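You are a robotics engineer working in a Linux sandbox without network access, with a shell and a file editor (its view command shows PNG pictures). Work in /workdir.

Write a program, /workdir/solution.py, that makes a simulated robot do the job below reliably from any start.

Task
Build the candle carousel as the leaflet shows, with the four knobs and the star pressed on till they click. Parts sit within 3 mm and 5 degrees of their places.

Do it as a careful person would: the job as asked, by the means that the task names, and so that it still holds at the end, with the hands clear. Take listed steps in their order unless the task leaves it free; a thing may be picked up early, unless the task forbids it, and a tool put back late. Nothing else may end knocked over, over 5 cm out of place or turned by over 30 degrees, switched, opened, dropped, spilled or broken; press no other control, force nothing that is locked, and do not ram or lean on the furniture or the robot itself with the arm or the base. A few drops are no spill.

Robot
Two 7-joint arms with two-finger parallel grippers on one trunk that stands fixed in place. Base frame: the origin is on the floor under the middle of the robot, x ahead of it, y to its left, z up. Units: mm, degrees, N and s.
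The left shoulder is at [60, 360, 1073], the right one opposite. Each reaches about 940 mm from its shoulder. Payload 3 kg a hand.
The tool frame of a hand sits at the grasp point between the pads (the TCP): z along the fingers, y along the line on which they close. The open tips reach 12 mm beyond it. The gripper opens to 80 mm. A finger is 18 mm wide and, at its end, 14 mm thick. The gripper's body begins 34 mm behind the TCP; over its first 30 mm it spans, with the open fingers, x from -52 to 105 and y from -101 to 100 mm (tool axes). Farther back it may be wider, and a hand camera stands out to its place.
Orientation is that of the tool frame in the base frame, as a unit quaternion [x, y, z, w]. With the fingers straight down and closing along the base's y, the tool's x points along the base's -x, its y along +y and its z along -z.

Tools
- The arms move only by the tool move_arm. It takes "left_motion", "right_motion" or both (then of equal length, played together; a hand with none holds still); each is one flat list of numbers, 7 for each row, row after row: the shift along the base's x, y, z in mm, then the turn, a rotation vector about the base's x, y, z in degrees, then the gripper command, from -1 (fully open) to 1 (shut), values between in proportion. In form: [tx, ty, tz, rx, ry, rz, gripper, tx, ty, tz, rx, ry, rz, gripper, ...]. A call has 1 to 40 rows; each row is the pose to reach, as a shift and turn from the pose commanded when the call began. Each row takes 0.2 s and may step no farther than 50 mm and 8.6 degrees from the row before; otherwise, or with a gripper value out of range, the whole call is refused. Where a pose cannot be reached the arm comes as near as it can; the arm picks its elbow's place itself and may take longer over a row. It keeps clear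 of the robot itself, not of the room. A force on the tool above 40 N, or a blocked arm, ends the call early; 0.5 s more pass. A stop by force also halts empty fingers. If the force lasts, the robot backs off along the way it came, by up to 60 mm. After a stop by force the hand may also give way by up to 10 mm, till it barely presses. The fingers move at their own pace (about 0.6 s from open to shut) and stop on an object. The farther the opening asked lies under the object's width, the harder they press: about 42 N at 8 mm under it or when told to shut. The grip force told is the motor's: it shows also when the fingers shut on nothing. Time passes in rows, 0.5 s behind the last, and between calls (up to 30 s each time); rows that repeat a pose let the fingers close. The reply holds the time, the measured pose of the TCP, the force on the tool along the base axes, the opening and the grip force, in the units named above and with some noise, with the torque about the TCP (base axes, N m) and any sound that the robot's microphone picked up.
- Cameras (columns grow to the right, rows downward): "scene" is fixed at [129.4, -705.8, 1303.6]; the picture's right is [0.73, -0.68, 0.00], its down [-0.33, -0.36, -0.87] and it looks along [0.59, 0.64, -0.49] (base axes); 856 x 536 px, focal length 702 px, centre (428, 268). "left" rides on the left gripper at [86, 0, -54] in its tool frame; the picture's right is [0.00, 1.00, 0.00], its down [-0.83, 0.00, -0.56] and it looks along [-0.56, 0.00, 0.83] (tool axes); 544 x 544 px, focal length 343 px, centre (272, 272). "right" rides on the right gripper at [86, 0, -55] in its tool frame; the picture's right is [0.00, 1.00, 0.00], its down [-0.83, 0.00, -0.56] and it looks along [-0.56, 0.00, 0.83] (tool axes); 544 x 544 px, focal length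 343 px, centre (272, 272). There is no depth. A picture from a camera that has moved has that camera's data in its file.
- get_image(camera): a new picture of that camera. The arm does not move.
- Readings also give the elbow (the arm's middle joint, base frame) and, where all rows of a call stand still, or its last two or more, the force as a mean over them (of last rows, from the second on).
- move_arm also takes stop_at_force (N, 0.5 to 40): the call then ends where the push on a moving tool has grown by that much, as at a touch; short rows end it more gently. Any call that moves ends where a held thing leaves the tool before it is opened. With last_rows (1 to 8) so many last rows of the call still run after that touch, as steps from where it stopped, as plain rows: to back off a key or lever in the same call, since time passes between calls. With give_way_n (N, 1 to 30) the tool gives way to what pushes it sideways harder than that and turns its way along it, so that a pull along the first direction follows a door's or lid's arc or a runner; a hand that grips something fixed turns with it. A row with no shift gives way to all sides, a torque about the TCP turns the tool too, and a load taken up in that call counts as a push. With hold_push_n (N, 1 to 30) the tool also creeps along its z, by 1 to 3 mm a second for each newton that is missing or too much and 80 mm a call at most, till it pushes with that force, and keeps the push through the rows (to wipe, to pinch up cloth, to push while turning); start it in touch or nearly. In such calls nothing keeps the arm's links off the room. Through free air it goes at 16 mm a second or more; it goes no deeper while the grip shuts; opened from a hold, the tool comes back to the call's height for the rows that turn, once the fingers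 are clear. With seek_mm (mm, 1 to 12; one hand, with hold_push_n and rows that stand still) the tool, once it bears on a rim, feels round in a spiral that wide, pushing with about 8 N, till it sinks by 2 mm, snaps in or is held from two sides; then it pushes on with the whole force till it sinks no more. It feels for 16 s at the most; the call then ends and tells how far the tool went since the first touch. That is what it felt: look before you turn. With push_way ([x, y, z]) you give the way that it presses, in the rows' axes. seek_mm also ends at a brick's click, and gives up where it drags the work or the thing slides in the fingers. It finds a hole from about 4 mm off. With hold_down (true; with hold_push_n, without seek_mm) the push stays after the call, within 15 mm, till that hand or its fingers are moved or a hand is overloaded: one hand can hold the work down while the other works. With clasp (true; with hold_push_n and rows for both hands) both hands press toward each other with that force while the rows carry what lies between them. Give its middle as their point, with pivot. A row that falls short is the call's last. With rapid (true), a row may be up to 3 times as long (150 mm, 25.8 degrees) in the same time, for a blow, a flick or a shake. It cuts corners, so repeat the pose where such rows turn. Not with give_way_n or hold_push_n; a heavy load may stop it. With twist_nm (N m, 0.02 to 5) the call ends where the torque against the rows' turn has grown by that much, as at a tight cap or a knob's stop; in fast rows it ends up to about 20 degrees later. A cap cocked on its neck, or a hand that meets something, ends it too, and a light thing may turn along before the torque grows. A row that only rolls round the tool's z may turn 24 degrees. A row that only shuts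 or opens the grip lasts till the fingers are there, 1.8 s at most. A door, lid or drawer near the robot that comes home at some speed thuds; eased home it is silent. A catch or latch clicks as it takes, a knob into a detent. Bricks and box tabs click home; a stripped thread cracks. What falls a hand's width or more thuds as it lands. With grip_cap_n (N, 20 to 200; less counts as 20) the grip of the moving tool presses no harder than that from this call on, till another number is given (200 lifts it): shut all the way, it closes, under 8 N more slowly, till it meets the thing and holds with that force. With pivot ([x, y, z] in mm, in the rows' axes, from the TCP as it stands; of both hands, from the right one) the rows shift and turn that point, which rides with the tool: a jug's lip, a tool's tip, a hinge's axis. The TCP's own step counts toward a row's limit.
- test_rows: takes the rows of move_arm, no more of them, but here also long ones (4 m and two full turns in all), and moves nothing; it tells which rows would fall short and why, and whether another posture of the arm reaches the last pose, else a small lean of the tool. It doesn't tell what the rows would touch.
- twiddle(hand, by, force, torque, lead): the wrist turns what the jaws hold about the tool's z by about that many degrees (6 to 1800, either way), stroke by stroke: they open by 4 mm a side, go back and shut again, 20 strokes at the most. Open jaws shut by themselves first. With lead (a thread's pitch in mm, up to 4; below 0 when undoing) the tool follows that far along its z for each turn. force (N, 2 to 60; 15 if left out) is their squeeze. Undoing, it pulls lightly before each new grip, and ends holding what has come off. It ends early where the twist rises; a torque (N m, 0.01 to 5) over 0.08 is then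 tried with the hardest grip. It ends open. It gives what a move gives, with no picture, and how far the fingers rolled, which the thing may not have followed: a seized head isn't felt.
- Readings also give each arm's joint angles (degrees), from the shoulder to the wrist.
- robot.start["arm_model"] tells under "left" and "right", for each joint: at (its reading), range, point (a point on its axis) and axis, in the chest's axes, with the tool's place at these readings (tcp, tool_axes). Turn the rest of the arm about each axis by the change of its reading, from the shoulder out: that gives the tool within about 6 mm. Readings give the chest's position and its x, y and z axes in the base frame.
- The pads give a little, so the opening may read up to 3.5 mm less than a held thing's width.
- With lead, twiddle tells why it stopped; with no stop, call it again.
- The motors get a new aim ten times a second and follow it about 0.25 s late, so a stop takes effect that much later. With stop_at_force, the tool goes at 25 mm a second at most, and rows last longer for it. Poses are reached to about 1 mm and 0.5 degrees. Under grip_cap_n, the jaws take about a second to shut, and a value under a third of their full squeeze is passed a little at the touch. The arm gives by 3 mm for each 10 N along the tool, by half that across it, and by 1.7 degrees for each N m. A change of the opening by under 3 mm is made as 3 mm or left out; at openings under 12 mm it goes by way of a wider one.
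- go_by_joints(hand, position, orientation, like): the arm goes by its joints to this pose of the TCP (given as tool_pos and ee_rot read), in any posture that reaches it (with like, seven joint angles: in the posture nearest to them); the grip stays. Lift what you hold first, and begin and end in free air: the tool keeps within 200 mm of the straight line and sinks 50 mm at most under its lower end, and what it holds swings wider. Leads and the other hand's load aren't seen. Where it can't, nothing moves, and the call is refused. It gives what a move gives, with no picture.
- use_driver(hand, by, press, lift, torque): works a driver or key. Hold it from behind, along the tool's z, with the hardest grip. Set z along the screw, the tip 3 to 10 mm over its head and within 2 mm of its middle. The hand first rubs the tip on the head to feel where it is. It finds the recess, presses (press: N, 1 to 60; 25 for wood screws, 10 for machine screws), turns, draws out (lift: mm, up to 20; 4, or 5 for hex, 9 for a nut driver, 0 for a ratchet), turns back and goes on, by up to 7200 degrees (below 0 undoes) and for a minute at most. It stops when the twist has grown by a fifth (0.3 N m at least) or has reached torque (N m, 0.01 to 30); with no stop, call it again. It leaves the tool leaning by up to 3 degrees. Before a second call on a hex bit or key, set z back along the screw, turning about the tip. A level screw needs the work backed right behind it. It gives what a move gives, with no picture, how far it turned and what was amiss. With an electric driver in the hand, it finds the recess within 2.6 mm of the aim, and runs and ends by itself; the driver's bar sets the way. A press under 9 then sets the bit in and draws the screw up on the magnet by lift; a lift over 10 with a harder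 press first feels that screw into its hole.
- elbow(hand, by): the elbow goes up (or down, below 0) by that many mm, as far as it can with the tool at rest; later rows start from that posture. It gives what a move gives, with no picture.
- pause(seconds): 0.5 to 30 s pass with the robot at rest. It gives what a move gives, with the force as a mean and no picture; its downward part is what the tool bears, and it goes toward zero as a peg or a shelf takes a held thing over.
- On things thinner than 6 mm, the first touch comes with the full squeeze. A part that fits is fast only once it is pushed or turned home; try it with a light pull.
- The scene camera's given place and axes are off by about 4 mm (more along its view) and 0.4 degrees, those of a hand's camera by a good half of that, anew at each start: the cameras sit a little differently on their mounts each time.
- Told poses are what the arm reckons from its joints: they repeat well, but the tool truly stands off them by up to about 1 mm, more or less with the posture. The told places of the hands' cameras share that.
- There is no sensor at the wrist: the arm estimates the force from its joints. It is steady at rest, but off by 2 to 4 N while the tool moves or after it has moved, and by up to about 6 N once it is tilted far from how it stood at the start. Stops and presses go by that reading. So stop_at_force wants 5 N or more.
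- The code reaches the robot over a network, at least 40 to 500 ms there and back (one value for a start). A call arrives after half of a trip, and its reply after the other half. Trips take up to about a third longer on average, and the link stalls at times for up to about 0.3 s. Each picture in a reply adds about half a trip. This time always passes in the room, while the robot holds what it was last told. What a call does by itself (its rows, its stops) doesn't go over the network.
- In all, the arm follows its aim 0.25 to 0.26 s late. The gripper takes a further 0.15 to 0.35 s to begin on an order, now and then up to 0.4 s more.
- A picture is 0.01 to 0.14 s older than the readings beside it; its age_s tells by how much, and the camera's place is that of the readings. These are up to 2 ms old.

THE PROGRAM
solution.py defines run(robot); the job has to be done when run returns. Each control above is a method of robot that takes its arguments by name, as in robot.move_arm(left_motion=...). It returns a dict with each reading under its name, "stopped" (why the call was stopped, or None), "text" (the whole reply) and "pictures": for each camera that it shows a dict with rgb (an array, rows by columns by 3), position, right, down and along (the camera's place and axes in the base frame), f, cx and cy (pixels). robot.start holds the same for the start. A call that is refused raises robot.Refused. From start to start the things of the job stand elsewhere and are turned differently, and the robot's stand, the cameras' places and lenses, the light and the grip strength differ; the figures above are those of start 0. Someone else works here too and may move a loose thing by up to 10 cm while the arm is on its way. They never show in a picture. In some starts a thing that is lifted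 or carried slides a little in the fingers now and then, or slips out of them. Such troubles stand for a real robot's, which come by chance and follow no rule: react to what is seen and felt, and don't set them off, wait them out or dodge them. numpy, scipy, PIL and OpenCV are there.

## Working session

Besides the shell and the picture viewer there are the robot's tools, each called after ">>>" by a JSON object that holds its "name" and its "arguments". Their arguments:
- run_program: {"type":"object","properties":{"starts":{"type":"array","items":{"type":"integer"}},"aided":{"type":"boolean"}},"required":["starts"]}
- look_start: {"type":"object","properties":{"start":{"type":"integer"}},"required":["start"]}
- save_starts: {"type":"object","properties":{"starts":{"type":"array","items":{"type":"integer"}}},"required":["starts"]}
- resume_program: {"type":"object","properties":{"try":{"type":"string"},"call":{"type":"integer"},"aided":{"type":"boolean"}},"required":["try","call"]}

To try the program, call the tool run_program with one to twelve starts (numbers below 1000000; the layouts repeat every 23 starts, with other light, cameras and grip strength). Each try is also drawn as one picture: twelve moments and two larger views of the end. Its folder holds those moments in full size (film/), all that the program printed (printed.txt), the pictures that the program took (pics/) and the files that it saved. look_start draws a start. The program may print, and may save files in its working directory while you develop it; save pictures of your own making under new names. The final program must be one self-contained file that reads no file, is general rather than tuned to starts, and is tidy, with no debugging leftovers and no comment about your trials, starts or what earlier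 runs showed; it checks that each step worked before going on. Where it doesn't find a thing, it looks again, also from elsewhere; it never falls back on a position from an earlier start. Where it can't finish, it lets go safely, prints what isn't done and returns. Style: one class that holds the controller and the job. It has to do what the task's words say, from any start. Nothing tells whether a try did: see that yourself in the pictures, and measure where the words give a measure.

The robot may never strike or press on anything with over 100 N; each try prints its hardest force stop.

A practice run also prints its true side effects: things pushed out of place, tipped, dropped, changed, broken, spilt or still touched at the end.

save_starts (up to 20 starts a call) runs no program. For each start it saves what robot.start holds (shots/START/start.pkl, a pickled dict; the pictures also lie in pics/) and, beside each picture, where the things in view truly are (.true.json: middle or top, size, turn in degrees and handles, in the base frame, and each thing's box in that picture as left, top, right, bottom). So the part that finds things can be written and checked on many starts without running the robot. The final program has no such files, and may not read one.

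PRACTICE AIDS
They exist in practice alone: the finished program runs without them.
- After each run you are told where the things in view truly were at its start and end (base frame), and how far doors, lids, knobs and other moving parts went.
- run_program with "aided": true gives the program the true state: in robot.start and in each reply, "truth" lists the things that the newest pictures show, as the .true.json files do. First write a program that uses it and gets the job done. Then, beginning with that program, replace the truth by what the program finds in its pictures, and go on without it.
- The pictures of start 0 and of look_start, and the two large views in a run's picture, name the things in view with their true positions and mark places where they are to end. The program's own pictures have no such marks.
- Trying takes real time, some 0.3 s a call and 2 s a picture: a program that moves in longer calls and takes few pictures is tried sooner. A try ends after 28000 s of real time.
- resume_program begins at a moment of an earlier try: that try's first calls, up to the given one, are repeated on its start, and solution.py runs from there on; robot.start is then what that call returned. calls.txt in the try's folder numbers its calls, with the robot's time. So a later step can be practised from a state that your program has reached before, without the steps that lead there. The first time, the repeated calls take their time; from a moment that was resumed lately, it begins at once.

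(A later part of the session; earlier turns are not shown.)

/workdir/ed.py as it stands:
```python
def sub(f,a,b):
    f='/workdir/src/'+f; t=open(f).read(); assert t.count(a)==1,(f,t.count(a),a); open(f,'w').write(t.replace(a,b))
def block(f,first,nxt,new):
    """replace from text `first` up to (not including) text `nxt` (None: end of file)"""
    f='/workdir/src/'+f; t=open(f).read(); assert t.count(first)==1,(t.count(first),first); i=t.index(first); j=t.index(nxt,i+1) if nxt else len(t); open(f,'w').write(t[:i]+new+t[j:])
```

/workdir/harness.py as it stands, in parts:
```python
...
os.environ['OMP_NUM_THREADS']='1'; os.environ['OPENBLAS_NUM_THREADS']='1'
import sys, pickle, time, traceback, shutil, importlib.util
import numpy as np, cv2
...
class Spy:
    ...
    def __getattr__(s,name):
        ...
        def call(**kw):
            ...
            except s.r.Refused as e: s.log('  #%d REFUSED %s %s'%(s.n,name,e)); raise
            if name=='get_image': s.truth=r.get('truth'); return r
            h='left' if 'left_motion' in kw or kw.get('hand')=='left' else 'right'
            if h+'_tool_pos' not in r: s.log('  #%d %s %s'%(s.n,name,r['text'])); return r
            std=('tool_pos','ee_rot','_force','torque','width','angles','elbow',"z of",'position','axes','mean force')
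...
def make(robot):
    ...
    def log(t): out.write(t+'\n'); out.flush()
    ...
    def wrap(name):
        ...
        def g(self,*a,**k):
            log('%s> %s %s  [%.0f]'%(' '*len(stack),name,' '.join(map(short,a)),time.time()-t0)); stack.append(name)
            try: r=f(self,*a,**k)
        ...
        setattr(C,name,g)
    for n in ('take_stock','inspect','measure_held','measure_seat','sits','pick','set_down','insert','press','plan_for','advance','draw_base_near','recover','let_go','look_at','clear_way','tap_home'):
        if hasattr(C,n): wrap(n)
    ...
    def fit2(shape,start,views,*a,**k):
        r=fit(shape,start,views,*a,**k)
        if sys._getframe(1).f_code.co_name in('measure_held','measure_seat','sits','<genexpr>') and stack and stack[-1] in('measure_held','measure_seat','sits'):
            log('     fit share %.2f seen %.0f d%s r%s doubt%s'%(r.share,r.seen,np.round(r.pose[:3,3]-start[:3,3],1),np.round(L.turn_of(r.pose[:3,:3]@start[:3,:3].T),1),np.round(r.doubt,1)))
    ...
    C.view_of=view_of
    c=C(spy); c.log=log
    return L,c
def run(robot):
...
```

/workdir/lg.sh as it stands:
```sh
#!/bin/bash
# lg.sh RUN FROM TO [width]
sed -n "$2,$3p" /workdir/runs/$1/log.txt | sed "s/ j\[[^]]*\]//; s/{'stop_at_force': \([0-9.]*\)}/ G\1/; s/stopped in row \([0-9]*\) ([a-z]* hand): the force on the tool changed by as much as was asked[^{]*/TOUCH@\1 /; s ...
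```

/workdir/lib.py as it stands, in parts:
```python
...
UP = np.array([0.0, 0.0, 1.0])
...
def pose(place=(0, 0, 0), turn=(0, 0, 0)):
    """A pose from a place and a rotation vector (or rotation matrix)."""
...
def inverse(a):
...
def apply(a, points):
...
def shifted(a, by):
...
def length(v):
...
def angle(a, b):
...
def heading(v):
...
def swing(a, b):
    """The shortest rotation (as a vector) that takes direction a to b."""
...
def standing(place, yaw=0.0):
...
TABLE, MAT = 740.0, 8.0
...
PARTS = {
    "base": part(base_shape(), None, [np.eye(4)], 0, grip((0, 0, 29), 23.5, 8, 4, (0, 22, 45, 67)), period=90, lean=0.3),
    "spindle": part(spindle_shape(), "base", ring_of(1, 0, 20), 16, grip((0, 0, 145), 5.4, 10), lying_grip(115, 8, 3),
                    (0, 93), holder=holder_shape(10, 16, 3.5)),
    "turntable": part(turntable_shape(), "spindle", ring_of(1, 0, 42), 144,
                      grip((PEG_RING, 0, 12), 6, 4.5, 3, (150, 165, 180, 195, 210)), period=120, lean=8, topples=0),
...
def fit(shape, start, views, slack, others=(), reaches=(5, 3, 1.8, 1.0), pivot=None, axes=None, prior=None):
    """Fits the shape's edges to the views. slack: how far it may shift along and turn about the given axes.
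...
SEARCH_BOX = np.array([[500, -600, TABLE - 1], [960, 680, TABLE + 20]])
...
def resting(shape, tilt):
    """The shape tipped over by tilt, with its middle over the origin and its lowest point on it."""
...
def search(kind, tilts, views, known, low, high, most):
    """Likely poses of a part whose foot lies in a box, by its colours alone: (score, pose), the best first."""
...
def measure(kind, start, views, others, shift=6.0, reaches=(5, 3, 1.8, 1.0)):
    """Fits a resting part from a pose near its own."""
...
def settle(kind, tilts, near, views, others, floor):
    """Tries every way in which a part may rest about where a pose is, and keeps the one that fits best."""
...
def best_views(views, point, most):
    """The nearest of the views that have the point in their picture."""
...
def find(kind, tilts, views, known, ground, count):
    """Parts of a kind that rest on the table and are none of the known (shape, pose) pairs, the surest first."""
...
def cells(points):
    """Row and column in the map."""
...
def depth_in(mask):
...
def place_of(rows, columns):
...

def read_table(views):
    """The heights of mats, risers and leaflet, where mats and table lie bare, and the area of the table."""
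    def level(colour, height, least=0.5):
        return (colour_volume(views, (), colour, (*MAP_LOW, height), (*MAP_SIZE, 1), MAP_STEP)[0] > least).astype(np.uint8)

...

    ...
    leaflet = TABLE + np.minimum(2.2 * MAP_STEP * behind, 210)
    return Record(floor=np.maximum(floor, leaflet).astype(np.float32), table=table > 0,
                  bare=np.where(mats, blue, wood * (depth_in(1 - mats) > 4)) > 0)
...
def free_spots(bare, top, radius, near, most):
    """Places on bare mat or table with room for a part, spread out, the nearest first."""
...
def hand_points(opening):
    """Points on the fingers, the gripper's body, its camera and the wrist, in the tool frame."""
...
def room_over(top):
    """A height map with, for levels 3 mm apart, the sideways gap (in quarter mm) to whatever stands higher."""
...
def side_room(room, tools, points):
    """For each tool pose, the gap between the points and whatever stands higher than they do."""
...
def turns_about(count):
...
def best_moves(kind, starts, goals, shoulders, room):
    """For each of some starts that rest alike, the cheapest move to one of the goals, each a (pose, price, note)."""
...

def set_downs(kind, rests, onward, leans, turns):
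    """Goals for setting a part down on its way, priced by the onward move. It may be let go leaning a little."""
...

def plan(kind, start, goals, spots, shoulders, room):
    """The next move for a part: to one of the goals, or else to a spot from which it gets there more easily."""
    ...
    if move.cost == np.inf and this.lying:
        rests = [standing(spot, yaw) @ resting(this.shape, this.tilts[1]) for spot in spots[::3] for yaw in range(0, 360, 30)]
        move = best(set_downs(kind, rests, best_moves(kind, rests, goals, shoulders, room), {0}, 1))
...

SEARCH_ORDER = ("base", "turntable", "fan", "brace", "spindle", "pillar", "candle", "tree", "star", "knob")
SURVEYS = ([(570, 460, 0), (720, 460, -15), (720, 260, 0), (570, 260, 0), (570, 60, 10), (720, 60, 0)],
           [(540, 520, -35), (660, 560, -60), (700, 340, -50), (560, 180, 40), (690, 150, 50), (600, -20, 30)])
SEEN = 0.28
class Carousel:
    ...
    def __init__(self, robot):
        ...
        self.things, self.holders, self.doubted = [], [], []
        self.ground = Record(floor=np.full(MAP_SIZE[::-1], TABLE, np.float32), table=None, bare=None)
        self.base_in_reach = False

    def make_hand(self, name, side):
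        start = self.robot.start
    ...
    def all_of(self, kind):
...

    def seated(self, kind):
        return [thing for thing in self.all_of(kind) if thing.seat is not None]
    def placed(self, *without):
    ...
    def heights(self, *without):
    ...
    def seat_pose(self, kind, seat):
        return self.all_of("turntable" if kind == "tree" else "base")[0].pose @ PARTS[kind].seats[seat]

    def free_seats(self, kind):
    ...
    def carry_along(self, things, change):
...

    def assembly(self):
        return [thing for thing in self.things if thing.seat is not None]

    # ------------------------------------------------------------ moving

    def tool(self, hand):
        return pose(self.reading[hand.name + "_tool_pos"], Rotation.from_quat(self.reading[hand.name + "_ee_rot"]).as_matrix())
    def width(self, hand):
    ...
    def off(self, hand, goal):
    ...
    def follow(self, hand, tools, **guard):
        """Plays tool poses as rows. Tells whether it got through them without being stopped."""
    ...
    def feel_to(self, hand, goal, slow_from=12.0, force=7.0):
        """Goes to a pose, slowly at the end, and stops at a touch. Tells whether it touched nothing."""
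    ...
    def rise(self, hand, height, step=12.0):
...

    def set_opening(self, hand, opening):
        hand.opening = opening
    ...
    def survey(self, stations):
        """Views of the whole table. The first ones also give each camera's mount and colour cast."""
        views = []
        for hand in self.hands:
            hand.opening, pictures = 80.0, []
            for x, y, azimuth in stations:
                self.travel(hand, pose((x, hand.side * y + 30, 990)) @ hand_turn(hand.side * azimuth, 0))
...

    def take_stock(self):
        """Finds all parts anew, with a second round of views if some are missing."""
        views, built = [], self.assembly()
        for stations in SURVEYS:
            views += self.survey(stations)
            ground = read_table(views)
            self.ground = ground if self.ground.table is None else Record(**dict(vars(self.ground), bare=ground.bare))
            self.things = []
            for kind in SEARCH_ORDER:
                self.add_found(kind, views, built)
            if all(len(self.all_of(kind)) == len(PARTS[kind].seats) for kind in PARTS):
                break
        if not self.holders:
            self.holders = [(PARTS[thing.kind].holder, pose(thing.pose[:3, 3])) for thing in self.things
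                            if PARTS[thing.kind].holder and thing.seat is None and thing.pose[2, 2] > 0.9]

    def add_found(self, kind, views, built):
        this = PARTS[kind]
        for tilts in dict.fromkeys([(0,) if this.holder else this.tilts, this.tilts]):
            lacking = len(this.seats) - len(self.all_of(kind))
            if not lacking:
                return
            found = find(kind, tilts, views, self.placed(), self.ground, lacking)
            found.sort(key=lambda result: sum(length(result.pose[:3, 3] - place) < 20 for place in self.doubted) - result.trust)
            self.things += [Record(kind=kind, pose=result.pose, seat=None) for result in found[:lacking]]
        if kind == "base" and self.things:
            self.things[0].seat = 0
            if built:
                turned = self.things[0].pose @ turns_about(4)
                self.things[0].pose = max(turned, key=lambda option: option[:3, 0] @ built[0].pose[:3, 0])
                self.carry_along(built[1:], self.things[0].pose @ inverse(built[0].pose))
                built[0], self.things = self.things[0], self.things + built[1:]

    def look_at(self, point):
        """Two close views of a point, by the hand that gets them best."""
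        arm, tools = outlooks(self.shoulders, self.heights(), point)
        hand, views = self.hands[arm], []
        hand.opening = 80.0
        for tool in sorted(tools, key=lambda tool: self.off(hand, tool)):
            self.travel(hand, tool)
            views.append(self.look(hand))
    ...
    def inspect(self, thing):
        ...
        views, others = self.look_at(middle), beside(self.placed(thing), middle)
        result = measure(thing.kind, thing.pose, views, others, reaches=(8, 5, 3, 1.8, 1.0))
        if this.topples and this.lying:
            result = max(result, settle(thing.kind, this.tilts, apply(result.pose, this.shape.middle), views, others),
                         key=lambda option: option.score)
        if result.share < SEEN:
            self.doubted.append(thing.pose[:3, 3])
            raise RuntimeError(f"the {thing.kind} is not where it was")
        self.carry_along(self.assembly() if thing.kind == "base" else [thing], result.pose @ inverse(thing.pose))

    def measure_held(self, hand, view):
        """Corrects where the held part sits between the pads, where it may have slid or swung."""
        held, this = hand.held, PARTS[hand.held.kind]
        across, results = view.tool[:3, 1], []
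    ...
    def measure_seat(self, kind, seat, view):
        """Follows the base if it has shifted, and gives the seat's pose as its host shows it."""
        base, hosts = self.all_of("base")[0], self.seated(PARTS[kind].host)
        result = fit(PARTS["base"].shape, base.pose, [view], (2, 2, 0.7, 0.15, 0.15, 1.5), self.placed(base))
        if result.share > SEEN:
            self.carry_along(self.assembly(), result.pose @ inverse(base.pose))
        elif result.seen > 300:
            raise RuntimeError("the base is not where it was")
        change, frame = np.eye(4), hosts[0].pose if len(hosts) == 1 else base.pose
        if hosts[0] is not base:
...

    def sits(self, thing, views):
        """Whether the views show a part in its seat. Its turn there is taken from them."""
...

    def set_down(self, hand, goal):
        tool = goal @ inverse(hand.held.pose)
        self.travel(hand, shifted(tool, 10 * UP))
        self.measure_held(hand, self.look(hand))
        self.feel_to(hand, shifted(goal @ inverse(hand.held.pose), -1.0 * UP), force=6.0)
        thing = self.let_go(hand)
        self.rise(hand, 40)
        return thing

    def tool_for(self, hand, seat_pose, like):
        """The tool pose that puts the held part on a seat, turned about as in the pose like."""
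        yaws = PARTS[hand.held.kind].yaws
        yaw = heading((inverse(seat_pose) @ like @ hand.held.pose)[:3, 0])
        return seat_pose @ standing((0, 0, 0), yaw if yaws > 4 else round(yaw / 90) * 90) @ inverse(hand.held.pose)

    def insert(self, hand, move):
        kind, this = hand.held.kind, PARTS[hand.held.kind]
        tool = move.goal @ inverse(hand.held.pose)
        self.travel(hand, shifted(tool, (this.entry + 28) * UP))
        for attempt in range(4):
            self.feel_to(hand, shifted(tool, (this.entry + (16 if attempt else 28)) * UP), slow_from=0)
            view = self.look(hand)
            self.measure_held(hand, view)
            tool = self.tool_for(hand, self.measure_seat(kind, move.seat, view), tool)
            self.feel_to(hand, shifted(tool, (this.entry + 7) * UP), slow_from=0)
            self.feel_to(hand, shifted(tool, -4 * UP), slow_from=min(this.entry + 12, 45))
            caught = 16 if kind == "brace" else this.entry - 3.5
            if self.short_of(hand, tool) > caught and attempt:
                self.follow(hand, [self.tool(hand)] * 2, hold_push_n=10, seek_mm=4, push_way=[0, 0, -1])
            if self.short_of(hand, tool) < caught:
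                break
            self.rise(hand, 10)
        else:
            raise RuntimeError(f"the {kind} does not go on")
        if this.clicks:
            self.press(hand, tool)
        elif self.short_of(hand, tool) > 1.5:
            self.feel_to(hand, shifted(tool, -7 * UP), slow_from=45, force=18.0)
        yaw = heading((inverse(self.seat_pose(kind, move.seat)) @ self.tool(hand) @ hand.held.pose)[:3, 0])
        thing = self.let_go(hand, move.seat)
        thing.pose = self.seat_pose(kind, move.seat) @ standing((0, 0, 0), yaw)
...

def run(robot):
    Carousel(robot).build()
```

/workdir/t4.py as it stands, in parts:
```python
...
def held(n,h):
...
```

```bash
cd /workdir && grep -n "inspect base" -A12 runs/009_start2/log.txt | grep " = "; grep -n "< measure_seat" runs/009_start2/log.txt | cut -c1-120 | head -30; ./lg.sh 009_start2 740 850 200 | grep -v "fit share" | head -70
```

```text
46-   = base(712.7 48.3 739.9 | t0.0 az149 yaw84.7)
65-   = base(640.1 47.3 740.0 | t0.1 az-13 yaw-95.1)
104:  < measure_seat (640.3 47.4 761.0 | t0.3 az-24 yaw-95.1)
153:  < measure_seat (640.8 47.3 779.5 | t0.2 az-13 yaw-95.0)
214:  < measure_seat (657.2 16.6 788.0 | t0.1 az150 yaw177.5)
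243:  < measure_seat (657.1 17.2 788.7 | t0.1 az169 yaw179.0)
302:  < measure_seat (657.2 76.7 788.1 | t0.2 az-32 yaw-179.9)
364:  < measure_seat (606.1 46.2 787.8 | t0.3 az57 yaw-177.9)
422:  < measure_seat (721.7 39.9 760.1 | t0.2 az-124 yaw-95.3)
477:  < measure_seat (647.8 128.0 759.3 | t0.1 az-142 yaw-95.4)
530:  < measure_seat (632.7 -33.8 760.5 | t0.2 az98 yaw-95.3)
578:  < measure_seat (559.1 54.5 760.5 | t0.3 az4 yaw-95.1)
634:  < measure_seat (693.7 92.2 758.7 | t0.6 az-45 yaw-95.0)
688:  < measure_seat (685.6 -6.8 759.5 | t0.2 az117 yaw-95.2)
740:  < measure_seat (594.9 101.2 759.2 | t0.3 az-59 yaw-95.0)
788:  < measure_seat (586.1 2.4 759.0 | t0.2 az8 yaw-95.2)
837:  < measure_seat (639.9 46.8 868.3 | t0.1 az-90 yaw-50.1)
  < measure_seat (594.9 101.2 759.2 | t0.3 az-59 yaw-95.0)
  #251 616s r n5 d(0.8 -0.8 -21.1) G7.0 -> [595.7, 101.6, 887.6] F[-1.0, -0.4, 0.5] w16.4  
  #252 621s r n21 d(0.5 -0.6 -25.4) G7.0 -> [596.3, 101.6, 867.4] F[-0.6, -1.1, 2.2] w16.4 TOUCH@20 {'stopped in row 20 (right hand)': "the force on the tool changed by as much as was asked; the comma
  #253 623s r n3 d(0.0 0.0 0.0) -> [596.3, 101.6, 867.4] F[-0.6, -1.1, 2.2] w34.4  
  < let_go pillar(594.8 101.7 760.4 | t0.3 az-32 yaw9.5)
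  #254 624s r n5 d(0.0 0.0 45.0) -> [596.2, 100.7, 912.3] F[1.1, -0.4, -1.3] w34.4  
    view 66 (596.1 100.5 912.1 | t162.2 az10 yaw-170.6)
  > sits pillar(594.9 101.2 759.2 | t0.3 az-59 yaw9.5) .  [817]
  < sits True
> advance pillar  [817]
 > inspect pillar(854.2 -109.1 751.2 | t0.1 az-35 yaw0.0)  [817]
  #256 629s r n19 d(232.6 -216.7 -37.8) -> [829.2, -115.7, 874.8] F[-0.4, -1.6, 1.2] w79.7  
    view 67 (828.8 -116.1 874.7 | t156.1 az16 yaw-164.9)
  #258 632s r n14 d(11.9 -16.4 -0.3) -> [841.3, -132.3, 874.4] F[-0.5, -1.7, -1.1] w79.7  
    view 68 (841.2 -132.5 874.0 | t155.7 az59 yaw-120.0)
   = pillar(855.0 -109.8 750.0 | t0.2 az34 yaw0.0)
 < plan_for move[0.7 arm1 seat3 open34 pick(855.3 -109.6 858.1 | t155.2 az30 yaw-150.0) put(586.5 1.2 866.9 | t155.0 az26 yaw-155.1)]
 > pick pillar(855.0 -109.8 750.0 | t0.2 az34 yaw0.0) [824]
  #260 637s r n11 d(14.0 22.7 3.7) -> [855.1, -109.5, 878.0] F[0.1, -1.7, -0.5] w34.4  
  #261 639s r n11 d(0.2 -0.1 -19.9) G7.0 -> [855.3, -109.7, 857.9] F[-0.7, -0.5, -0.9] w34.4  
  #262 641s r n3 d(0.0 0.0 0.0) -> [855.3, -109.7, 857.9] F[-0.7, -0.4, -0.9] w16.4  
  #263 643s r n6 d(0.0 0.0 22.0) -> [855.3, -109.7, 879.5] F[0.7, -1.2, -1.2] w16.4  
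 > insert right [834]
  #264 647s r n20 d(-268.8 110.9 45.0) -> [586.3, 0.9, 924.7] F[0.0, -1.5, 0.9] w16.4  
  #265 649s r n4 d(0.2 0.3 -15.8) G7.0 -> [586.5, 2.1, 908.9] F[0.1, -0.1, -0.2] w16.4  
    view 69 (586.3 1.8 908.7 | t154.8 az26 yaw-155.3)
  < measure_seat (586.1 2.4 759.0 | t0.2 az8 yaw-95.2)
  #267 651s r n5 d(0.4 0.6 -21.5) G7.0 -> [586.7, 2.0, 887.7] F[-1.3, -0.6, 0.0] w16.4  
  #268 656s r n21 d(0.2 0.7 -25.3) G7.0 -> [587.2, 2.9, 867.8] F[-1.1, -1.3, 0.1] w16.4 TOUCH@19 {'stopped in row 19 (right hand)': "the force on the tool changed by as much as was asked; the commande
  #269 657s r n3 d(0.0 0.0 0.0) -> [587.2, 2.9, 867.8] F[-0.9, -1.1, -0.8] w34.4  
  < let_go pillar(586.1 2.3 760.3 | t0.4 az29 yaw24.9)
  #270 659s r n5 d(0.0 0.0 45.0) -> [586.8, 2.3, 912.8] F[-0.1, -1.7, -0.6] w34.4  
    view 70 (586.5 2.1 912.7 | t155.6 az24 yaw-155.1)
  > sits pillar(586.1 2.4 759.0 | t0.2 az8 yaw24.9) .  [864]
  < sits True
> advance brace  [864]
 > inspect brace(904.1 -304.3 746.6 | t5.6 az-1 yaw41.5)  [864]
  #272 664s r n20 d(292.5 -299.8 -98.8) -> [880.0, -297.3, 814.3] F[1.7, -2.7, -1.2] w80.0  
    view 71 (879.7 -297.5 813.9 | t156.0 az-15 yaw165.3)
  #274 667s r n14 d(2.0 -20.2 -0.3) -> [881.8, -317.4, 813.8] F[0.3, 0.4, -0.3] w80.0  
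    view 72 (881.5 -317.9 813.2 | t155.8 az30 yaw-150.4)
   = brace(904.0 -304.5 745.5 | t5.1 az-1 yaw41.6)
 < plan_for move[2.2 arm1 seat0 open31 pick(874.1 -332.4 765.1 | t153.6 az48 yaw-140.3) put(608.6 20.8 884.8 | t150.2 az40 yaw-140.2)]
 > pick brace(904.0 -304.5 745.5 | t5.1 az-1 yaw41.6) [871]
  #276 671s r n8 d(-7.7 -15.0 -28.7) -> [873.9, -332.3, 784.8] F[0.1, -0.8, 0.1] w31.0  
  #277 674s r n11 d(0.2 -0.1 -19.7) G7.0 -> [874.2, -332.6, 765.2] F[-0.4, -0.6, 0.1] w31.0  
  #278 675s r n3 d(0.0 0.0 0.0) -> [874.3, -332.6, 765.3] F[-0.4, -0.5, 0.2] w14.9  
  #279 677s r n6 d(0.0 0.0 22.0) -> [874.4, -332.4, 787.3] F[0.5, -0.6, -1.3] w14.9  
 > insert right [880]
  #280 682s r n23 d(-265.8 353.2 185.5) -> [608.6, 20.5, 972.8] F[1.0, -0.8, 0.3] w14.9  
  #281 683s r n1 d(-0.0 0.3 -0.0) G7.0 -> [608.6, 20.5, 972.7] F[1.0, -0.8, 0.3] w14.9  
    view 73 (608.4 20.0 972.4 | t150.3 az40 yaw-140.4)
  < measure_seat (639.9 46.8 868.3 | t0.1 az-90 yaw-50.1)
  #283 686s r n5 d(-0.0 -0.1 -21.7) G7.0 -> [608.2, 20.7, 951.0] F[-0.7, -0.8, 0.7] w14.9  
  #284 694s r n40 d(0.3 -0.3 -69.7) G7.0 -> [609.1, 21.0, 885.2] F[-0.4, -1.2, 1.5] w14.9 TOUCH@40 {'stopped in row 40 (right hand)': "the force on the tool changed by as much as was asked; the comman
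  #285 696s r n3 d(0.0 0.0 0.0) -> [609.1, 21.0, 885.2] F[-0.3, -1.2, 1.5] w31.0  
  < let_go brace(640.5 47.4 869.7 | t0.3 az-149 yaw-140.0)
  #286 698s r n5 d(0.0 0.0 45.0) -> [608.4, 20.2, 929.7] F[0.6, -1.1, -0.1] w31.0  
    view 74 (607.9 19.7 929.3 | t149.5 az40 yaw-139.6)
  > sits brace(640.6 47.4 867.3 | t0.2 az24 yaw-140.0) .  [914]
  < sits True
> advance knob  [914]
 < plan_for nomove
```

```bash
cd /workdir && cp -r src src_ctx3 && python - <<'E'
from ed import *
G='g_job.py'
sub(G,'''        self.base_in_reach = False

''','''        self.base_in_reach, self.unchecked = False, None

''')
sub(G,'''    def seated(self, kind):''','''    def base(self):
        if not self.all_of("base"):
            raise RuntimeError("the base cannot be found")
        return self.all_of("base")[0]

    def seated(self, kind):''')
sub(G,'''        return self.all_of("turntable" if kind == "tree" else "base")[0].pose @ PARTS[kind].seats[seat]''',
'''        return (self.seated("turntable")[0] if kind == "tree" else self.base()).pose @ PARTS[kind].seats[seat]''')
sub(G,'''    def assembly(self):
        return [thing for thing in self.things if thing.seat is not None]
''','''    def assembly(self):
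        return [thing for thing in self.things if thing.seat is not None]

    def forget(self, thing):
        self.things = [other for other in self.things if other is not thing]
''')
sub(G,'''    def set_opening(self''','''    def lift_elbows(self):
        """Over many moves the elbows wander to where the joints run out."""
        for hand in self.hands:
            if abs(self.reading[hand.name + "_joint angles"][2]) > 30:
                self.reading = self.robot.elbow(hand=hand.name, by=300)

    def set_opening(self''')
sub(G,'''        views = []
        for hand in self.hands:
            hand.opening, pictures''','''        views = []
        self.lift_elbows()
        for hand in self.hands:
            hand.opening, pictures''')
block(G,'    def take_stock','    def look_at','''    def take_stock(self):
        """Finds all loose parts anew, with a second round of views if some are missing."""
        views = []
        for stations in SURVEYS:
            views += self.survey(stations)
            self.ground, self.things = read_table(views, self.ground), self.assembly()
            self.find_base(views)
            for kind in SEARCH_ORDER:
                self.add_found(kind, views)
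            if all(len(self.all_of(kind)) == len(PARTS[kind].seats) for kind in PARTS):
                break
        if not self.holders:
            self.holders = [(PARTS[thing.kind].holder, pose(thing.pose[:3, 3])) for thing in self.things
                            if PARTS[thing.kind].holder and thing.seat is None and thing.pose[2, 2] > 0.9]

    def find_base(self, views):
        """Finds the base, and with it whatever has been put on it."""
        starts = [where for _, where in search("base", (0,), views, (), *SEARCH_BOX, 2)]
        last, load, results = self.base().pose if self.things else np.eye(4), self.placed()[1:len(self.things)], []
        for start in starts + [last] * bool(self.things):
            start = max(start @ turns_about(4), key=lambda turned: turned[:3, 0] @ last[:3, 0])
            others = [(shape, start @ inverse(last) @ where) for shape, where in load]
            results.append(measure("base", start, best_views(views, start[:3, 3], 4), others))
        best = max(results, key=lambda result: result.score, default=None)
        if best and best.share > 0.22:
            self.things = self.things or [Record(kind="base", pose=last, seat=0)]
            self.carry_along(self.things, best.pose @ inverse(last))

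    def add_found(self, kind, views):
        """Parts that come in holders are looked for upright first."""
        this = PARTS[kind]
        for tilts in dict.fromkeys([(0,) if this.holder else this.tilts, this.tilts]):
            lacking = len(this.seats) - len(self.all_of(kind))
            if lacking:
                found = find(kind, tilts, views, self.placed(), self.ground, lacking)
                found.sort(key=lambda result: sum(length(result.pose[:3, 3] - place) < 20 for place in self.doubted)
                           - result.trust)
                self.things += [Record(kind=kind, pose=result.pose, seat=None) for result in found[:lacking]]

''')
sub(G,'SEARCH_ORDER = ("base", "turntable"','SEARCH_ORDER = ("turntable"')
sub('f_room.py','def read_table(views):','def read_table(views, before):')
sub('f_room.py','''    """The heights of mats, risers and leaflet, where mats and table lie bare, and the area of the table."""''',
'''    """The heights of mats, risers and leaflet, where mats and table lie bare, and the area of the table.
    The leaflet is read only once, before parts that are put up in front of it can hide it."""''')
sub('f_room.py','''    return Record(floor=np.maximum(floor, leaflet).astype(np.float32), table=table > 0,''',
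'''    leaflet = leaflet if before.leaflet is None else before.leaflet
    return Record(floor=np.maximum(floor, leaflet).astype(np.float32), leaflet=leaflet, table=table > 0,''')
sub(G,'table=None, bare=None)','leaflet=None)')
sub(G,'''        result = measure(thing.kind, thing.pose, views, others, reaches=(8, 5, 3, 1.8, 1.0))
        if this.topples and this.lying:
            result = max(result, settle(thing.kind, this.tilts, apply(result.pose, this.shape.middle), views, others),
                         key=lambda option: option.score)
''','''        if this.topples:
            result = settle(thing.kind, this.tilts, thing.pose, views, others, self.ground.floor)
        else:
            result = measure(thing.kind, thing.pose, views, others, reaches=(8, 5, 3, 1.8, 1.0))
''')
sub(G,'''        base, hosts = self.all_of("base")[0], self.seated(PARTS[kind].host)
        result = fit(PARTS["base"].shape, base.pose, [view], (2, 2, 0.7, 0.15, 0.15, 1.5), self.placed(base))''',
'''        base, hosts = self.base(), self.seated(PARTS[kind].host)
        result = fit(PARTS["base"].shape, base.pose, [view], (2, 2, 0.7, 0.02, 0.02, 1.5), self.placed(base))''')
sub('c_parts.py','period=90, lean=0.3','period=90, lean=0.02')
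block(G,'    def sits(','    def set_down','''    def stands_at(self, thing, views):
        """How far above its seat the views show a part, or None if it is not there. Its turn is taken from them."""
        this, others = PARTS[thing.kind], self.placed(thing)
        starts = [(height, 0) for height in np.arange(0, min(this.entry, 21), 4)]
        starts += [(0, yaw) for yaw in range(12, this.period if this.yaws > 4 else 0, 12)]
        results = []
        for height, yaw in starts:
            result = fit(this.shape, thing.pose @ standing(height * UP, yaw), views,
                         (1.5, 1.5, 2, 1, 1, 8 if this.period else 0.01), others)
            results.append((result.score - (0.03 * result.seen if height else 0), result))
        result = max(results, key=lambda pair: pair[0])[1]
        error = inverse(thing.pose) @ result.pose
        if result.share < SEEN or length(error[:2, 3]) > 3 or angle(error[:3, 2], UP) > 5:
            return None
        thing.pose = thing.pose @ standing((0, 0, 0), heading(error[:3, 0]))
        return error[2, 3]

    # ------------------------------------------------------------ taking and placing

    def pick(self, thing, move):
        """Takes a part, after a last look from right above it."""
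        hand, shape = self.hands[move.arm], PARTS[thing.kind].shape
        hand.opening, grasp = move.style.opening, move.start @ move.style.grasp
        self.travel(hand, shifted(grasp, 20 * UP))
        result = fit(shape, thing.pose, [self.look(hand)], (1, 1, 0.4, 0.3, 0.3, 0.3), self.placed(thing),
                     pivot=apply(inverse(thing.pose), grasp[:3, 3]))
        if result.share < SEEN * 0.7 and result.seen > 80:
            raise RuntimeError(f"the {thing.kind} has been moved")
        if result.share > SEEN:
            grasp = result.pose @ inverse(thing.pose) @ grasp
        self.feel_to(hand, grasp)
        if self.off(hand, grasp) > 3:
            raise RuntimeError(f"the fingers met something on their way to the {thing.kind}")
        self.set_opening(hand, 0.0)
        if not -3.6 < self.width(hand) - move.style.width < 2.5:
            raise RuntimeError(f"the fingers missed the {thing.kind}")
        self.forget(thing)
        hand.held = Record(kind=thing.kind, pose=inverse(move.style.grasp), move=move)
        return hand

    def let_go(self, hand, seat=None):
        held, hand.held = hand.held, None
        thing = Record(kind=held.kind, pose=self.tool(hand) @ held.pose, seat=seat)
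        self.things.insert(0 if held.kind == "base" else len(self.things), thing)
        self.set_opening(hand, held.move.style.opening)
        return thing

''')
sub(G,'''        if result.share < SEEN:
            raise RuntimeError(f"the {held.kind} has turned in the hand")
        held.pose = inverse(view.tool) @ result.pose
        view.blockers.append((this.shape, result.pose))
''','''        if result.share > SEEN:
            held.pose = inverse(view.tool) @ result.pose
            view.blockers.append((this.shape, result.pose))
        return result.share > SEEN
''')
sub(G,'''where it may have slid or swung."""''','''where it may have slid or swung.
        Tells whether it was seen there."""''')
block(G,'    def set_down','def run(robot)','''    def set_down(self, hand, goal):
        self.travel(hand, shifted(goal @ inverse(hand.held.pose), 10 * UP))
        self.measure_held(hand, self.look(hand))
        self.feel_to(hand, shifted(goal @ inverse(hand.held.pose), -1.0 * UP), force=6.0)
        thing = self.let_go(hand)
        self.rise(hand, 40)
        if angle(thing.pose[:3, 2], UP) < 25:
            thing.pose = pose(thing.pose[:3, 3], swing(thing.pose[:3, 2], UP)) @ pose(turn=thing.pose[:3, :3])

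    def tool_for(self, hand, seat_pose, like):
        """The tool pose that puts the held part on a seat, turned about as in the pose like."""
        yaws = PARTS[hand.held.kind].yaws
        yaw = heading((inverse(seat_pose) @ like @ hand.held.pose)[:3, 0])
        return seat_pose @ standing((0, 0, 0), yaw if yaws > 4 else round(yaw / 90) * 90) @ inverse(hand.held.pose)

    def short_of(self, hand, tool):
        return self.tool(hand)[2, 3] - tool[2, 3]

    def insert(self, hand, move):
        """Puts the held part on its seat, with a new look at both before each try."""
        kind, this = hand.held.kind, PARTS[hand.held.kind]
        tool, caught = move.goal @ inverse(hand.held.pose), 16 if kind == "brace" else this.entry - 3.5
        self.unchecked = Record(kind=kind, pose=move.goal, seat=move.seat)
        self.travel(hand, shifted(tool, (this.entry + 28) * UP))
        for attempt in range(4):
            self.feel_to(hand, shifted(tool, (this.entry + (16 if attempt else 28)) * UP), slow_from=0)
            view = self.look(hand)
            if not self.measure_held(hand, view):
                raise RuntimeError(f"the {kind} has turned in the hand")
            tool = self.tool_for(hand, self.measure_seat(kind, move.seat, view), tool)
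            if side_room(room_over(self.heights()), [tool], hand_points(move.style.opening))[0] < 0:
                raise RuntimeError(f"the {kind} has slid too far in the hand")
            self.feel_to(hand, shifted(tool, (this.entry + 7) * UP), slow_from=0)
            self.feel_to(hand, shifted(tool, -4 * UP), slow_from=min(this.entry + 12, 45))
            if self.short_of(hand, tool) > caught and attempt:
                self.follow(hand, [self.tool(hand)] * 2, hold_push_n=10, seek_mm=4, push_way=[0, 0, -1])
            if self.short_of(hand, tool) < caught:
                break
            self.rise(hand, 10)
        else:
            raise RuntimeError(f"the {kind} does not go on")
        self.press_home(hand, tool)

    def press_home(self, hand, tool):
        """Pushes the held part the rest of the way to where the tool pose has it, and lets it go."""
        thing, this = self.unchecked, PARTS[hand.held.kind]
        thing.clicked = False
        for force in (16.0, 24.0, 32.0):
            if thing.clicked if this.clicks else self.short_of(hand, tool) < 1.5:
                break
            self.feel_to(hand, shifted(tool, -(3 + 0.3 * force) * UP), slow_from=45, force=force)
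            thing.clicked = "click" in self.reading["text"]
        seat = self.seat_pose(thing.kind, thing.seat)
        thing.pose = seat @ standing((0, 0, 0), heading((inverse(seat) @ self.tool(hand) @ hand.held.pose)[:3, 0]))
        self.forget(self.let_go(hand))
        self.rise(hand, 45)

    def check_seat(self, hand):
        """Makes sure that the part last brought to its seat is home, and presses it again if it stands high."""
        thing, this = self.unchecked, PARTS[self.unchecked.kind]
        self.things.append(thing)
        height = self.stands_at(thing, [self.look(hand)])
        if height is None or height > 1.5:
            height = self.stands_at(thing, self.look_at(apply(thing.pose, this.shape.middle)))
        if height is None:
            self.forget(thing)
            self.unchecked = None
            raise RuntimeError(f"the {thing.kind} is not in its seat")
        self.unchecked = None

    # ------------------------------------------------------------ the job

    def spots_for(self, thing, top):
        """Free places to set a part down, outside the lane of the base."""
        base, bare = self.base().pose[:3, 3], self.ground.bare & (top == self.ground.floor)
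        bare[cells(base - (0, 125, 0))[0]:cells(base + (0, 125, 0))[0]] = False
        return free_spots(bare, top, PARTS[thing.kind].shape.radius * 0.6, (620, base[1]), 20)

    def plan_for(self, thing):
        top = self.heights(thing)
        return plan(thing.kind, thing.pose, self.seat_goals(thing.kind), self.spots_for(thing, top), self.shoulders,
                    room_over(top))

    def seat_goals(self, kind):
        """Goals in the free seats. Those behind the others, as seen from the arm, are cheaper."""
        shoulder = self.shoulders[0 if kind == "tree" else 1]
        away = {seat: length(self.seat_pose(kind, seat)[:2, 3] - shoulder[:2]) for seat in self.free_seats(kind)}
        return [(self.seat_pose(kind, seat) @ turn, (max(away.values()) - away[seat]) / 20, seat)
                for seat in away for turn in turns_about(PARTS[kind].yaws)]

    def carry_out(self, thing, move):
        if move.cost == np.inf:
            raise RuntimeError(f"there is no way to take the {thing.kind}")
        hand = self.pick(thing, move)
        self.rise(hand, 22, 5.0)
        if move.seat is None:
            self.set_down(hand, move.goal)
        else:
            self.insert(hand, move)
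            self.check_seat(hand)

    def advance(self, kind):
        """Brings one part of a kind into its seat, or a step nearer to it."""
        loose = [thing for thing in self.all_of(kind) if thing.seat is None]
        if not loose:
            raise RuntimeError(f"a {kind} cannot be found")
        if len(loose) > 1:
            loose.sort(key=lambda thing: self.plan_for(thing).cost)
        self.lift_elbows()
        self.inspect(loose[0])
        self.carry_out(loose[0], self.plan_for(loose[0]))

    def working_place(self):
        """A place for the base near the table's front edge and clear of the mats."""
        place = self.base().pose[:3, 3]
        rows, columns = np.nonzero(depth_in(self.ground.table & (self.ground.floor == TABLE)) > 107)
        options = np.vstack([place_of(rows, columns), place[:2]])
        cost = abs(options[:, 0] - 640) + abs(options[:, 1] - place[1]) * 2
        return np.r_[options[cost.argmin()], place[2]]

    def clear_lane(self, goal):
        """Sets aside the parts that lie on the base or in its way."""
        lane = np.linspace(self.base().pose[:2, 3], goal[:2], 12)
        for thing in [thing for thing in self.things if PARTS[thing.kind].topples]:
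            points = apply(thing.pose, PARTS[thing.kind].shape.skin)
            if np.linalg.norm(points[:, None, :2] - lane, axis=2).min() < 107:
                self.inspect(thing)
                top = self.heights(thing)
                goals = parking(thing.kind, self.spots_for(thing, top))
                self.carry_out(thing, best_moves(thing.kind, [thing.pose], goals, self.shoulders, room_over(top))[0])

    def draw_base_near(self):
        """Slides the base toward the table's front edge, so that both arms reach all round it."""
        base, goal = self.base(), self.working_place()
        self.clear_lane(goal)
        if length(goal - base.pose[:3, 3]) > 15:
            self.inspect(base)
            goals = [(pose(goal, base.pose[:3, :3]) @ turn, 0, 0) for turn in turns_about(4)]
            move = best_moves("base", [base.pose], goals, self.shoulders, room_over(self.heights(base)))[0]
            if move.cost < np.inf:
                hand = self.pick(base, move)
                self.rise(hand, 1.5)
                self.feel_to(hand, shifted(self.tool(hand), (goal - base.pose[:3, 3]) * (1, 1, 0)), force=12)
                self.feel_to(hand, shifted(self.tool(hand), -2 * UP))
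                base = self.let_go(hand, 0)
                base.pose = standing((*base.pose[:2, 3], TABLE), heading(base.pose[:3, 0]))
                self.rise(hand, 30)
        self.inspect(base)
        self.base_in_reach = True

    def recover(self):
        """Puts back what a hand still holds, and opens fingers that are shut."""
        for hand in self.hands:
            if hand.held:
                self.unchecked = None
                self.set_down(hand, hand.held.move.start)
            elif hand.opening == 0:
                self.set_opening(hand, min(self.width(hand) + 12, 80))
            if self.unchecked and hand.opening < 80:
                self.rise(hand, 30)
                self.check_seat(hand)

    def unfinished(self):
        return [kind for kind in PARTS if self.free_seats(kind)]

    def build(self):
        """Works through the leaflet. After a hitch it takes stock again; it gives up where many tries bring nothing."""
        tries, in_doubt = np.zeros(1 + sum(len(this.seats) for this in PARTS.values()), int), True
        while self.unfinished() and tries[len(self.assembly())] < 10:
            tries[len(self.assembly())] += 1
            try:
                if in_doubt:
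                    self.recover()
                    self.take_stock()
                    in_doubt = False
                if not self.base_in_reach:
                    self.draw_base_near()
                self.advance(self.unfinished()[0])
            except (RuntimeError, self.robot.Refused) as hitch:
                print("Hitch:", hitch)
                in_doubt = True
        for hand in self.hands:
            self.transit(hand, hand.rest)
        print("Not done: " + ", ".join(self.unfinished()) if self.unfinished() else "The carousel is built.")


''')
sub('f_room.py','''def plan(kind''','''def parking(kind, spots):
    """Goals for setting a part aside, upright if it can be."""
    this, free = PARTS[kind], [Record(cost=0)] * len(spots)
    lying = [standing(spot) @ resting(this.shape, 0) for spot in spots]
    return (set_downs(kind, [standing(spot) for spot in spots], free, {0, this.topples}, 24)
            + set_downs(kind, [standing(spot) for spot in spots[::2]], free, {this.tilts[len(this.tilts) // 2]}, 12))


def plan(kind''')
sub('f_room.py','''    lying = [standing(spot) @ resting(this.shape, 0) for spot in spots]
''','')
sub('f_room.py','resting(this.shape, this.tilts[1])','resting(this.shape, this.tilts[len(this.tilts) // 2])')
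E
python build.py; python -m pyflakes lib.py 2>/dev/null | head
```

```text
(no output)
```

```bash
cd /workdir && python - <<'E'
t=open('harness.py').read()
t=t.replace("""            log('%s> %s %s  [%.0f]'""","""            if name=='advance':
                os.makedirs('states',exist_ok=True); log('STATE call %d'%spy.n)
                with gzip.open('states/%d.pkl'%spy.n,'wb',1) as f_: pickle.dump(dict({k:v for k,v in vars(self).items() if k not in('robot','log','reading','holders')},holders=[([k for k in L.PARTS if L.PARTS[k].holder is s][0],p) for s,p in self.holders],reading={k:v for k,v in self.reading.items() if k not in('pictures','truth')}),f_)
            log('%s> %s %s  [%.0f]'""")
t=t.replace("import sys, pickle,","import sys, gzip, json, pickle,")
t=t.replace("'sits','pick'","'stands_at','check_seat','press_home','clear_lane','working_place','pick'")
t=t.replace("in('measure_held','measure_seat','sits','<genexpr>') and stack and stack[-1] in('measure_held','measure_seat','sits')","in('measure_held','measure_seat','stands_at','pick','<genexpr>') and stack and stack[-1] in('measure_held','measure_seat','stands_at','pick')")
t=t.replace("""    c=C(spy); c.log=log
""","""    if robot.start.get('time_s',0)>1:
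        run_,call=json.load(open('/workdir/resume.json')); c=C.__new__(C); vars(c).update(pickle.load(gzip.open('/workdir/runs/%s/states/%d.pkl'%(run_,call)))); c.robot=spy; spy.n=call
        c.holders=[(L.PARTS[k].holder,p) for k,p in c.holders]; ts=c.take_stock; first=[1]
        c.take_stock=lambda: first.pop() if first else ts()
    else: c=C(spy)
    c.log=log
""")
t=t.replace("not in('robot','log','reading','holders')","not in('robot','log','reading','holders','take_stock')")
t=t.replace("if name=='get_image': s.truth=r.get('truth'); return r","if name=='get_image': s.truth=r.get('truth'); return r\n            if 'heard' in r['text'] or 'click' in r['text'] or 'thud' in r['text']: s.log('   SOUND '+' / '.join(l for l in r['text'].split('\\n') if 'click' in l or 'thud' in l or 'heard' in l)[:200])")
open('harness.py','w').write(t)
E
cat solution.py
```

```text
import sys; sys.path.insert(0,'/workdir')
from harness import run
```

>>> {"name": "run_program", "arguments": {"starts": [2,8], "aided": true}}

```text
start 2: the program ran to its end; ended at 2346 s after 812 calls; force stops 1, the hardest at 41 N; side effects: none; picture: runs/010_start2/film.png
truly, at the start (base frame, mm): carousel base middle [713.0, 48.0, 758.0], turned -95.0 degrees; steel spindle middle [825.0, 235.0, 833.0], turned -90.0 degrees; white turntable middle [583.0, 438.0, 763.0], turned -49.0 degrees; fir tree middle [679.0, 218.0, 775.0], turned 125.0 degrees; fir tree middle [617.0, 201.0, 775.0], turned 109.0 degrees; fir tree middle [660.0, 331.0, 775.0], turned 149.0 degrees; turned pillar middle [855.0, -110.0, 814.0], turned -90.0 degrees; turned pillar middle [855.0, -165.0, 814.0], turned -90.0 degrees; turned pillar middle [795.0, -110.0, 814.0], turned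 -90.0 degrees; turned pillar middle [795.0, -165.0, 814.0], turned -90.0 degrees; red cross brace middle [905.0, -305.0, 754.0], turned -138.0 degrees; little red candle middle [700.0, -120.0, 778.0], turned -90.0 degrees; little red candle middle [700.0, -186.0, 778.0], turned -90.0 degrees; little red candle middle [700.0, -252.0, 778.0], turned -90.0 degrees; little red candle middle [700.0, -318.0, 778.0], turned -90.0 degrees; fan wheel middle [818.0, 429.0, 759.0], turned -125.0 degrees
truly, at the end (base frame, mm): carousel base middle [640.0, 47.0, 758.0], turned -95.0 degrees; steel spindle middle [640.0, 47.0, 843.0], turned -129.0 degrees; white turntable middle [640.0, 48.0, 795.0], turned -13.0 degrees; fir tree middle [675.0, 215.0, 775.0], turned 135.0 degrees; fir tree middle [633.0, 15.0, 815.0], turned 153.0 degrees; fir tree middle [660.0, 331.0, 775.0], turned 149.0 degrees; turned pillar middle [855.0, -110.0, 814.0], turned -90.0 degrees; turned pillar middle [855.0, -165.0, 814.0], turned -90.0 degrees; turned pillar middle [795.0, -110.0, 814.0], turned -90.0 degrees; turned pillar middle [795.0, -165.0, 814.0], turned -90.0 degrees; red cross brace middle [905.0, -305.0, 754.0], turned -138.0 degrees; little red candle middle [700.0, -120.0, 778.0], turned -90.0 degrees; little red candle middle [700.0, -186.0, 778.0], turned -90.0 degrees; little red candle middle [700.0, -252.0, 778.0], turned -90.0 degrees; little red candle middle [700.0, -318.0, 778.0], turned -90.0 degrees; fan wheel middle [818.0, 429.0, 759.0], turned -125.0 degrees
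Hitch: the tree is not in its seat
Hitch: the tree does not go on
Hitch: the tree does not go on
Hitch: the tree does not go on
Hitch: the tree does not go on
Hitch: the base is not where it was
Hitch: the base is not where it was
Hitch: there is no way to take the tree
Hitch: there is no way to take the tree
/workdir/runs/010_start2/lib_used.py:757: RuntimeWarning: invalid value encountered in cast
  index = np.clip(np.round((points[..., :2] - MAP_LOW) / MAP_STEP).astype(np.int32), 0, MAP_SIZE - 1)
ine 62, in fit2
    r=fit(shape,start,views,*a,**k)
  File "/workdir/runs/010_start2/lib_used.py", line 545, in fit
    step = np.linalg.solve(normal, pull)
    r = gufunc(a, b, signature=signature)
    raise LinAlgError("Singular matrix")
numpy.linalg.LinAlgError: Singular matrix

start 8: the program ran to its end; ended at 2662 s after 829 calls; force stops 0; side effects: none; picture: runs/010_start8/film.png
truly, at the start (base frame, mm): carousel base middle [691.0, 62.0, 758.0], turned -92.0 degrees; steel spindle middle [810.0, 261.0, 833.0], turned -88.0 degrees; white turntable middle [581.0, 426.0, 768.0], turned 135.0 degrees; fir tree middle [688.0, 185.0, 755.0], turned -11.0 degrees; fir tree middle [584.0, 318.0, 775.0], turned 131.0 degrees; fir tree middle [645.0, 222.0, 775.0], turned 2.0 degrees; turned pillar middle [872.0, -115.0, 814.0], turned -96.0 degrees; turned pillar middle [867.0, -169.0, 814.0], turned -96.0 degrees; turned pillar middle [812.0, -109.0, 814.0], turned -96.0 degrees; turned pillar middle [807.0, -164.0, 814.0], turned -96.0 degrees; red cross brace middle [811.0, -281.0, 764.0], turned -51.0 degrees; little red candle middle [717.0, -110.0, 778.0], turned -96.0 degrees; little red candle middle [710.0, -175.0, 778.0],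 turned -96.0 degrees; little red candle middle [704.0, -241.0, 778.0], turned -96.0 degrees; little red candle middle [698.0, -307.0, 778.0], turned -96.0 degrees; fan wheel middle [838.0, 447.0, 759.0], turned 110.0 degrees
truly, at the end (base frame, mm): carousel base middle [631.0, 83.0, 758.0], turned -93.0 degrees; steel spindle middle [630.0, 83.0, 843.0], turned -170.0 degrees; white turntable middle [630.0, 83.0, 795.0], turned 172.0 degrees; fir tree middle [657.0, 62.0, 815.0], turned 159.0 degrees; fir tree middle [584.0, 317.0, 775.0], turned 120.0 degrees; fir tree middle [565.0, 203.0, 751.0], turned 123.0 degrees; turned pillar middle [872.0, -115.0, 814.0], turned -96.0 degrees; turned pillar middle [867.0, -169.0, 814.0], turned -96.0 degrees; turned pillar middle [812.0, -109.0, 814.0], turned -96.0 degrees; turned pillar middle [807.0, -164.0, 814.0], turned -96.0 degrees; red cross brace middle [811.0, -281.0, 764.0], turned -51.0 degrees; little red candle middle [717.0, -110.0, 778.0], turned -96.0 degrees; little red candle middle [710.0, -175.0, 778.0], turned -96.0 degrees; little red candle middle [704.0, -241.0, 778.0], turned -96.0 degrees; little red candle middle [698.0, -307.0, 778.0], turned -96.0 degrees; fan wheel middle [838.0, 447.0, 759.0], turned 109.0 degrees
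Hitch: the tree is not in its seat
Hitch: the tree does not go on
Hitch: the tree does not go on
Hitch: the tree does not go on
Hitch: the tree does not go on
Hitch: the base is not where it was
Hitch: the left arm did not reach its pose
Hitch: a tree cannot be found
Hitch: a tree cannot be found
Hitch: a tree cannot be found
Not done: tree, candle, pillar, brace, knob, fan, star
```

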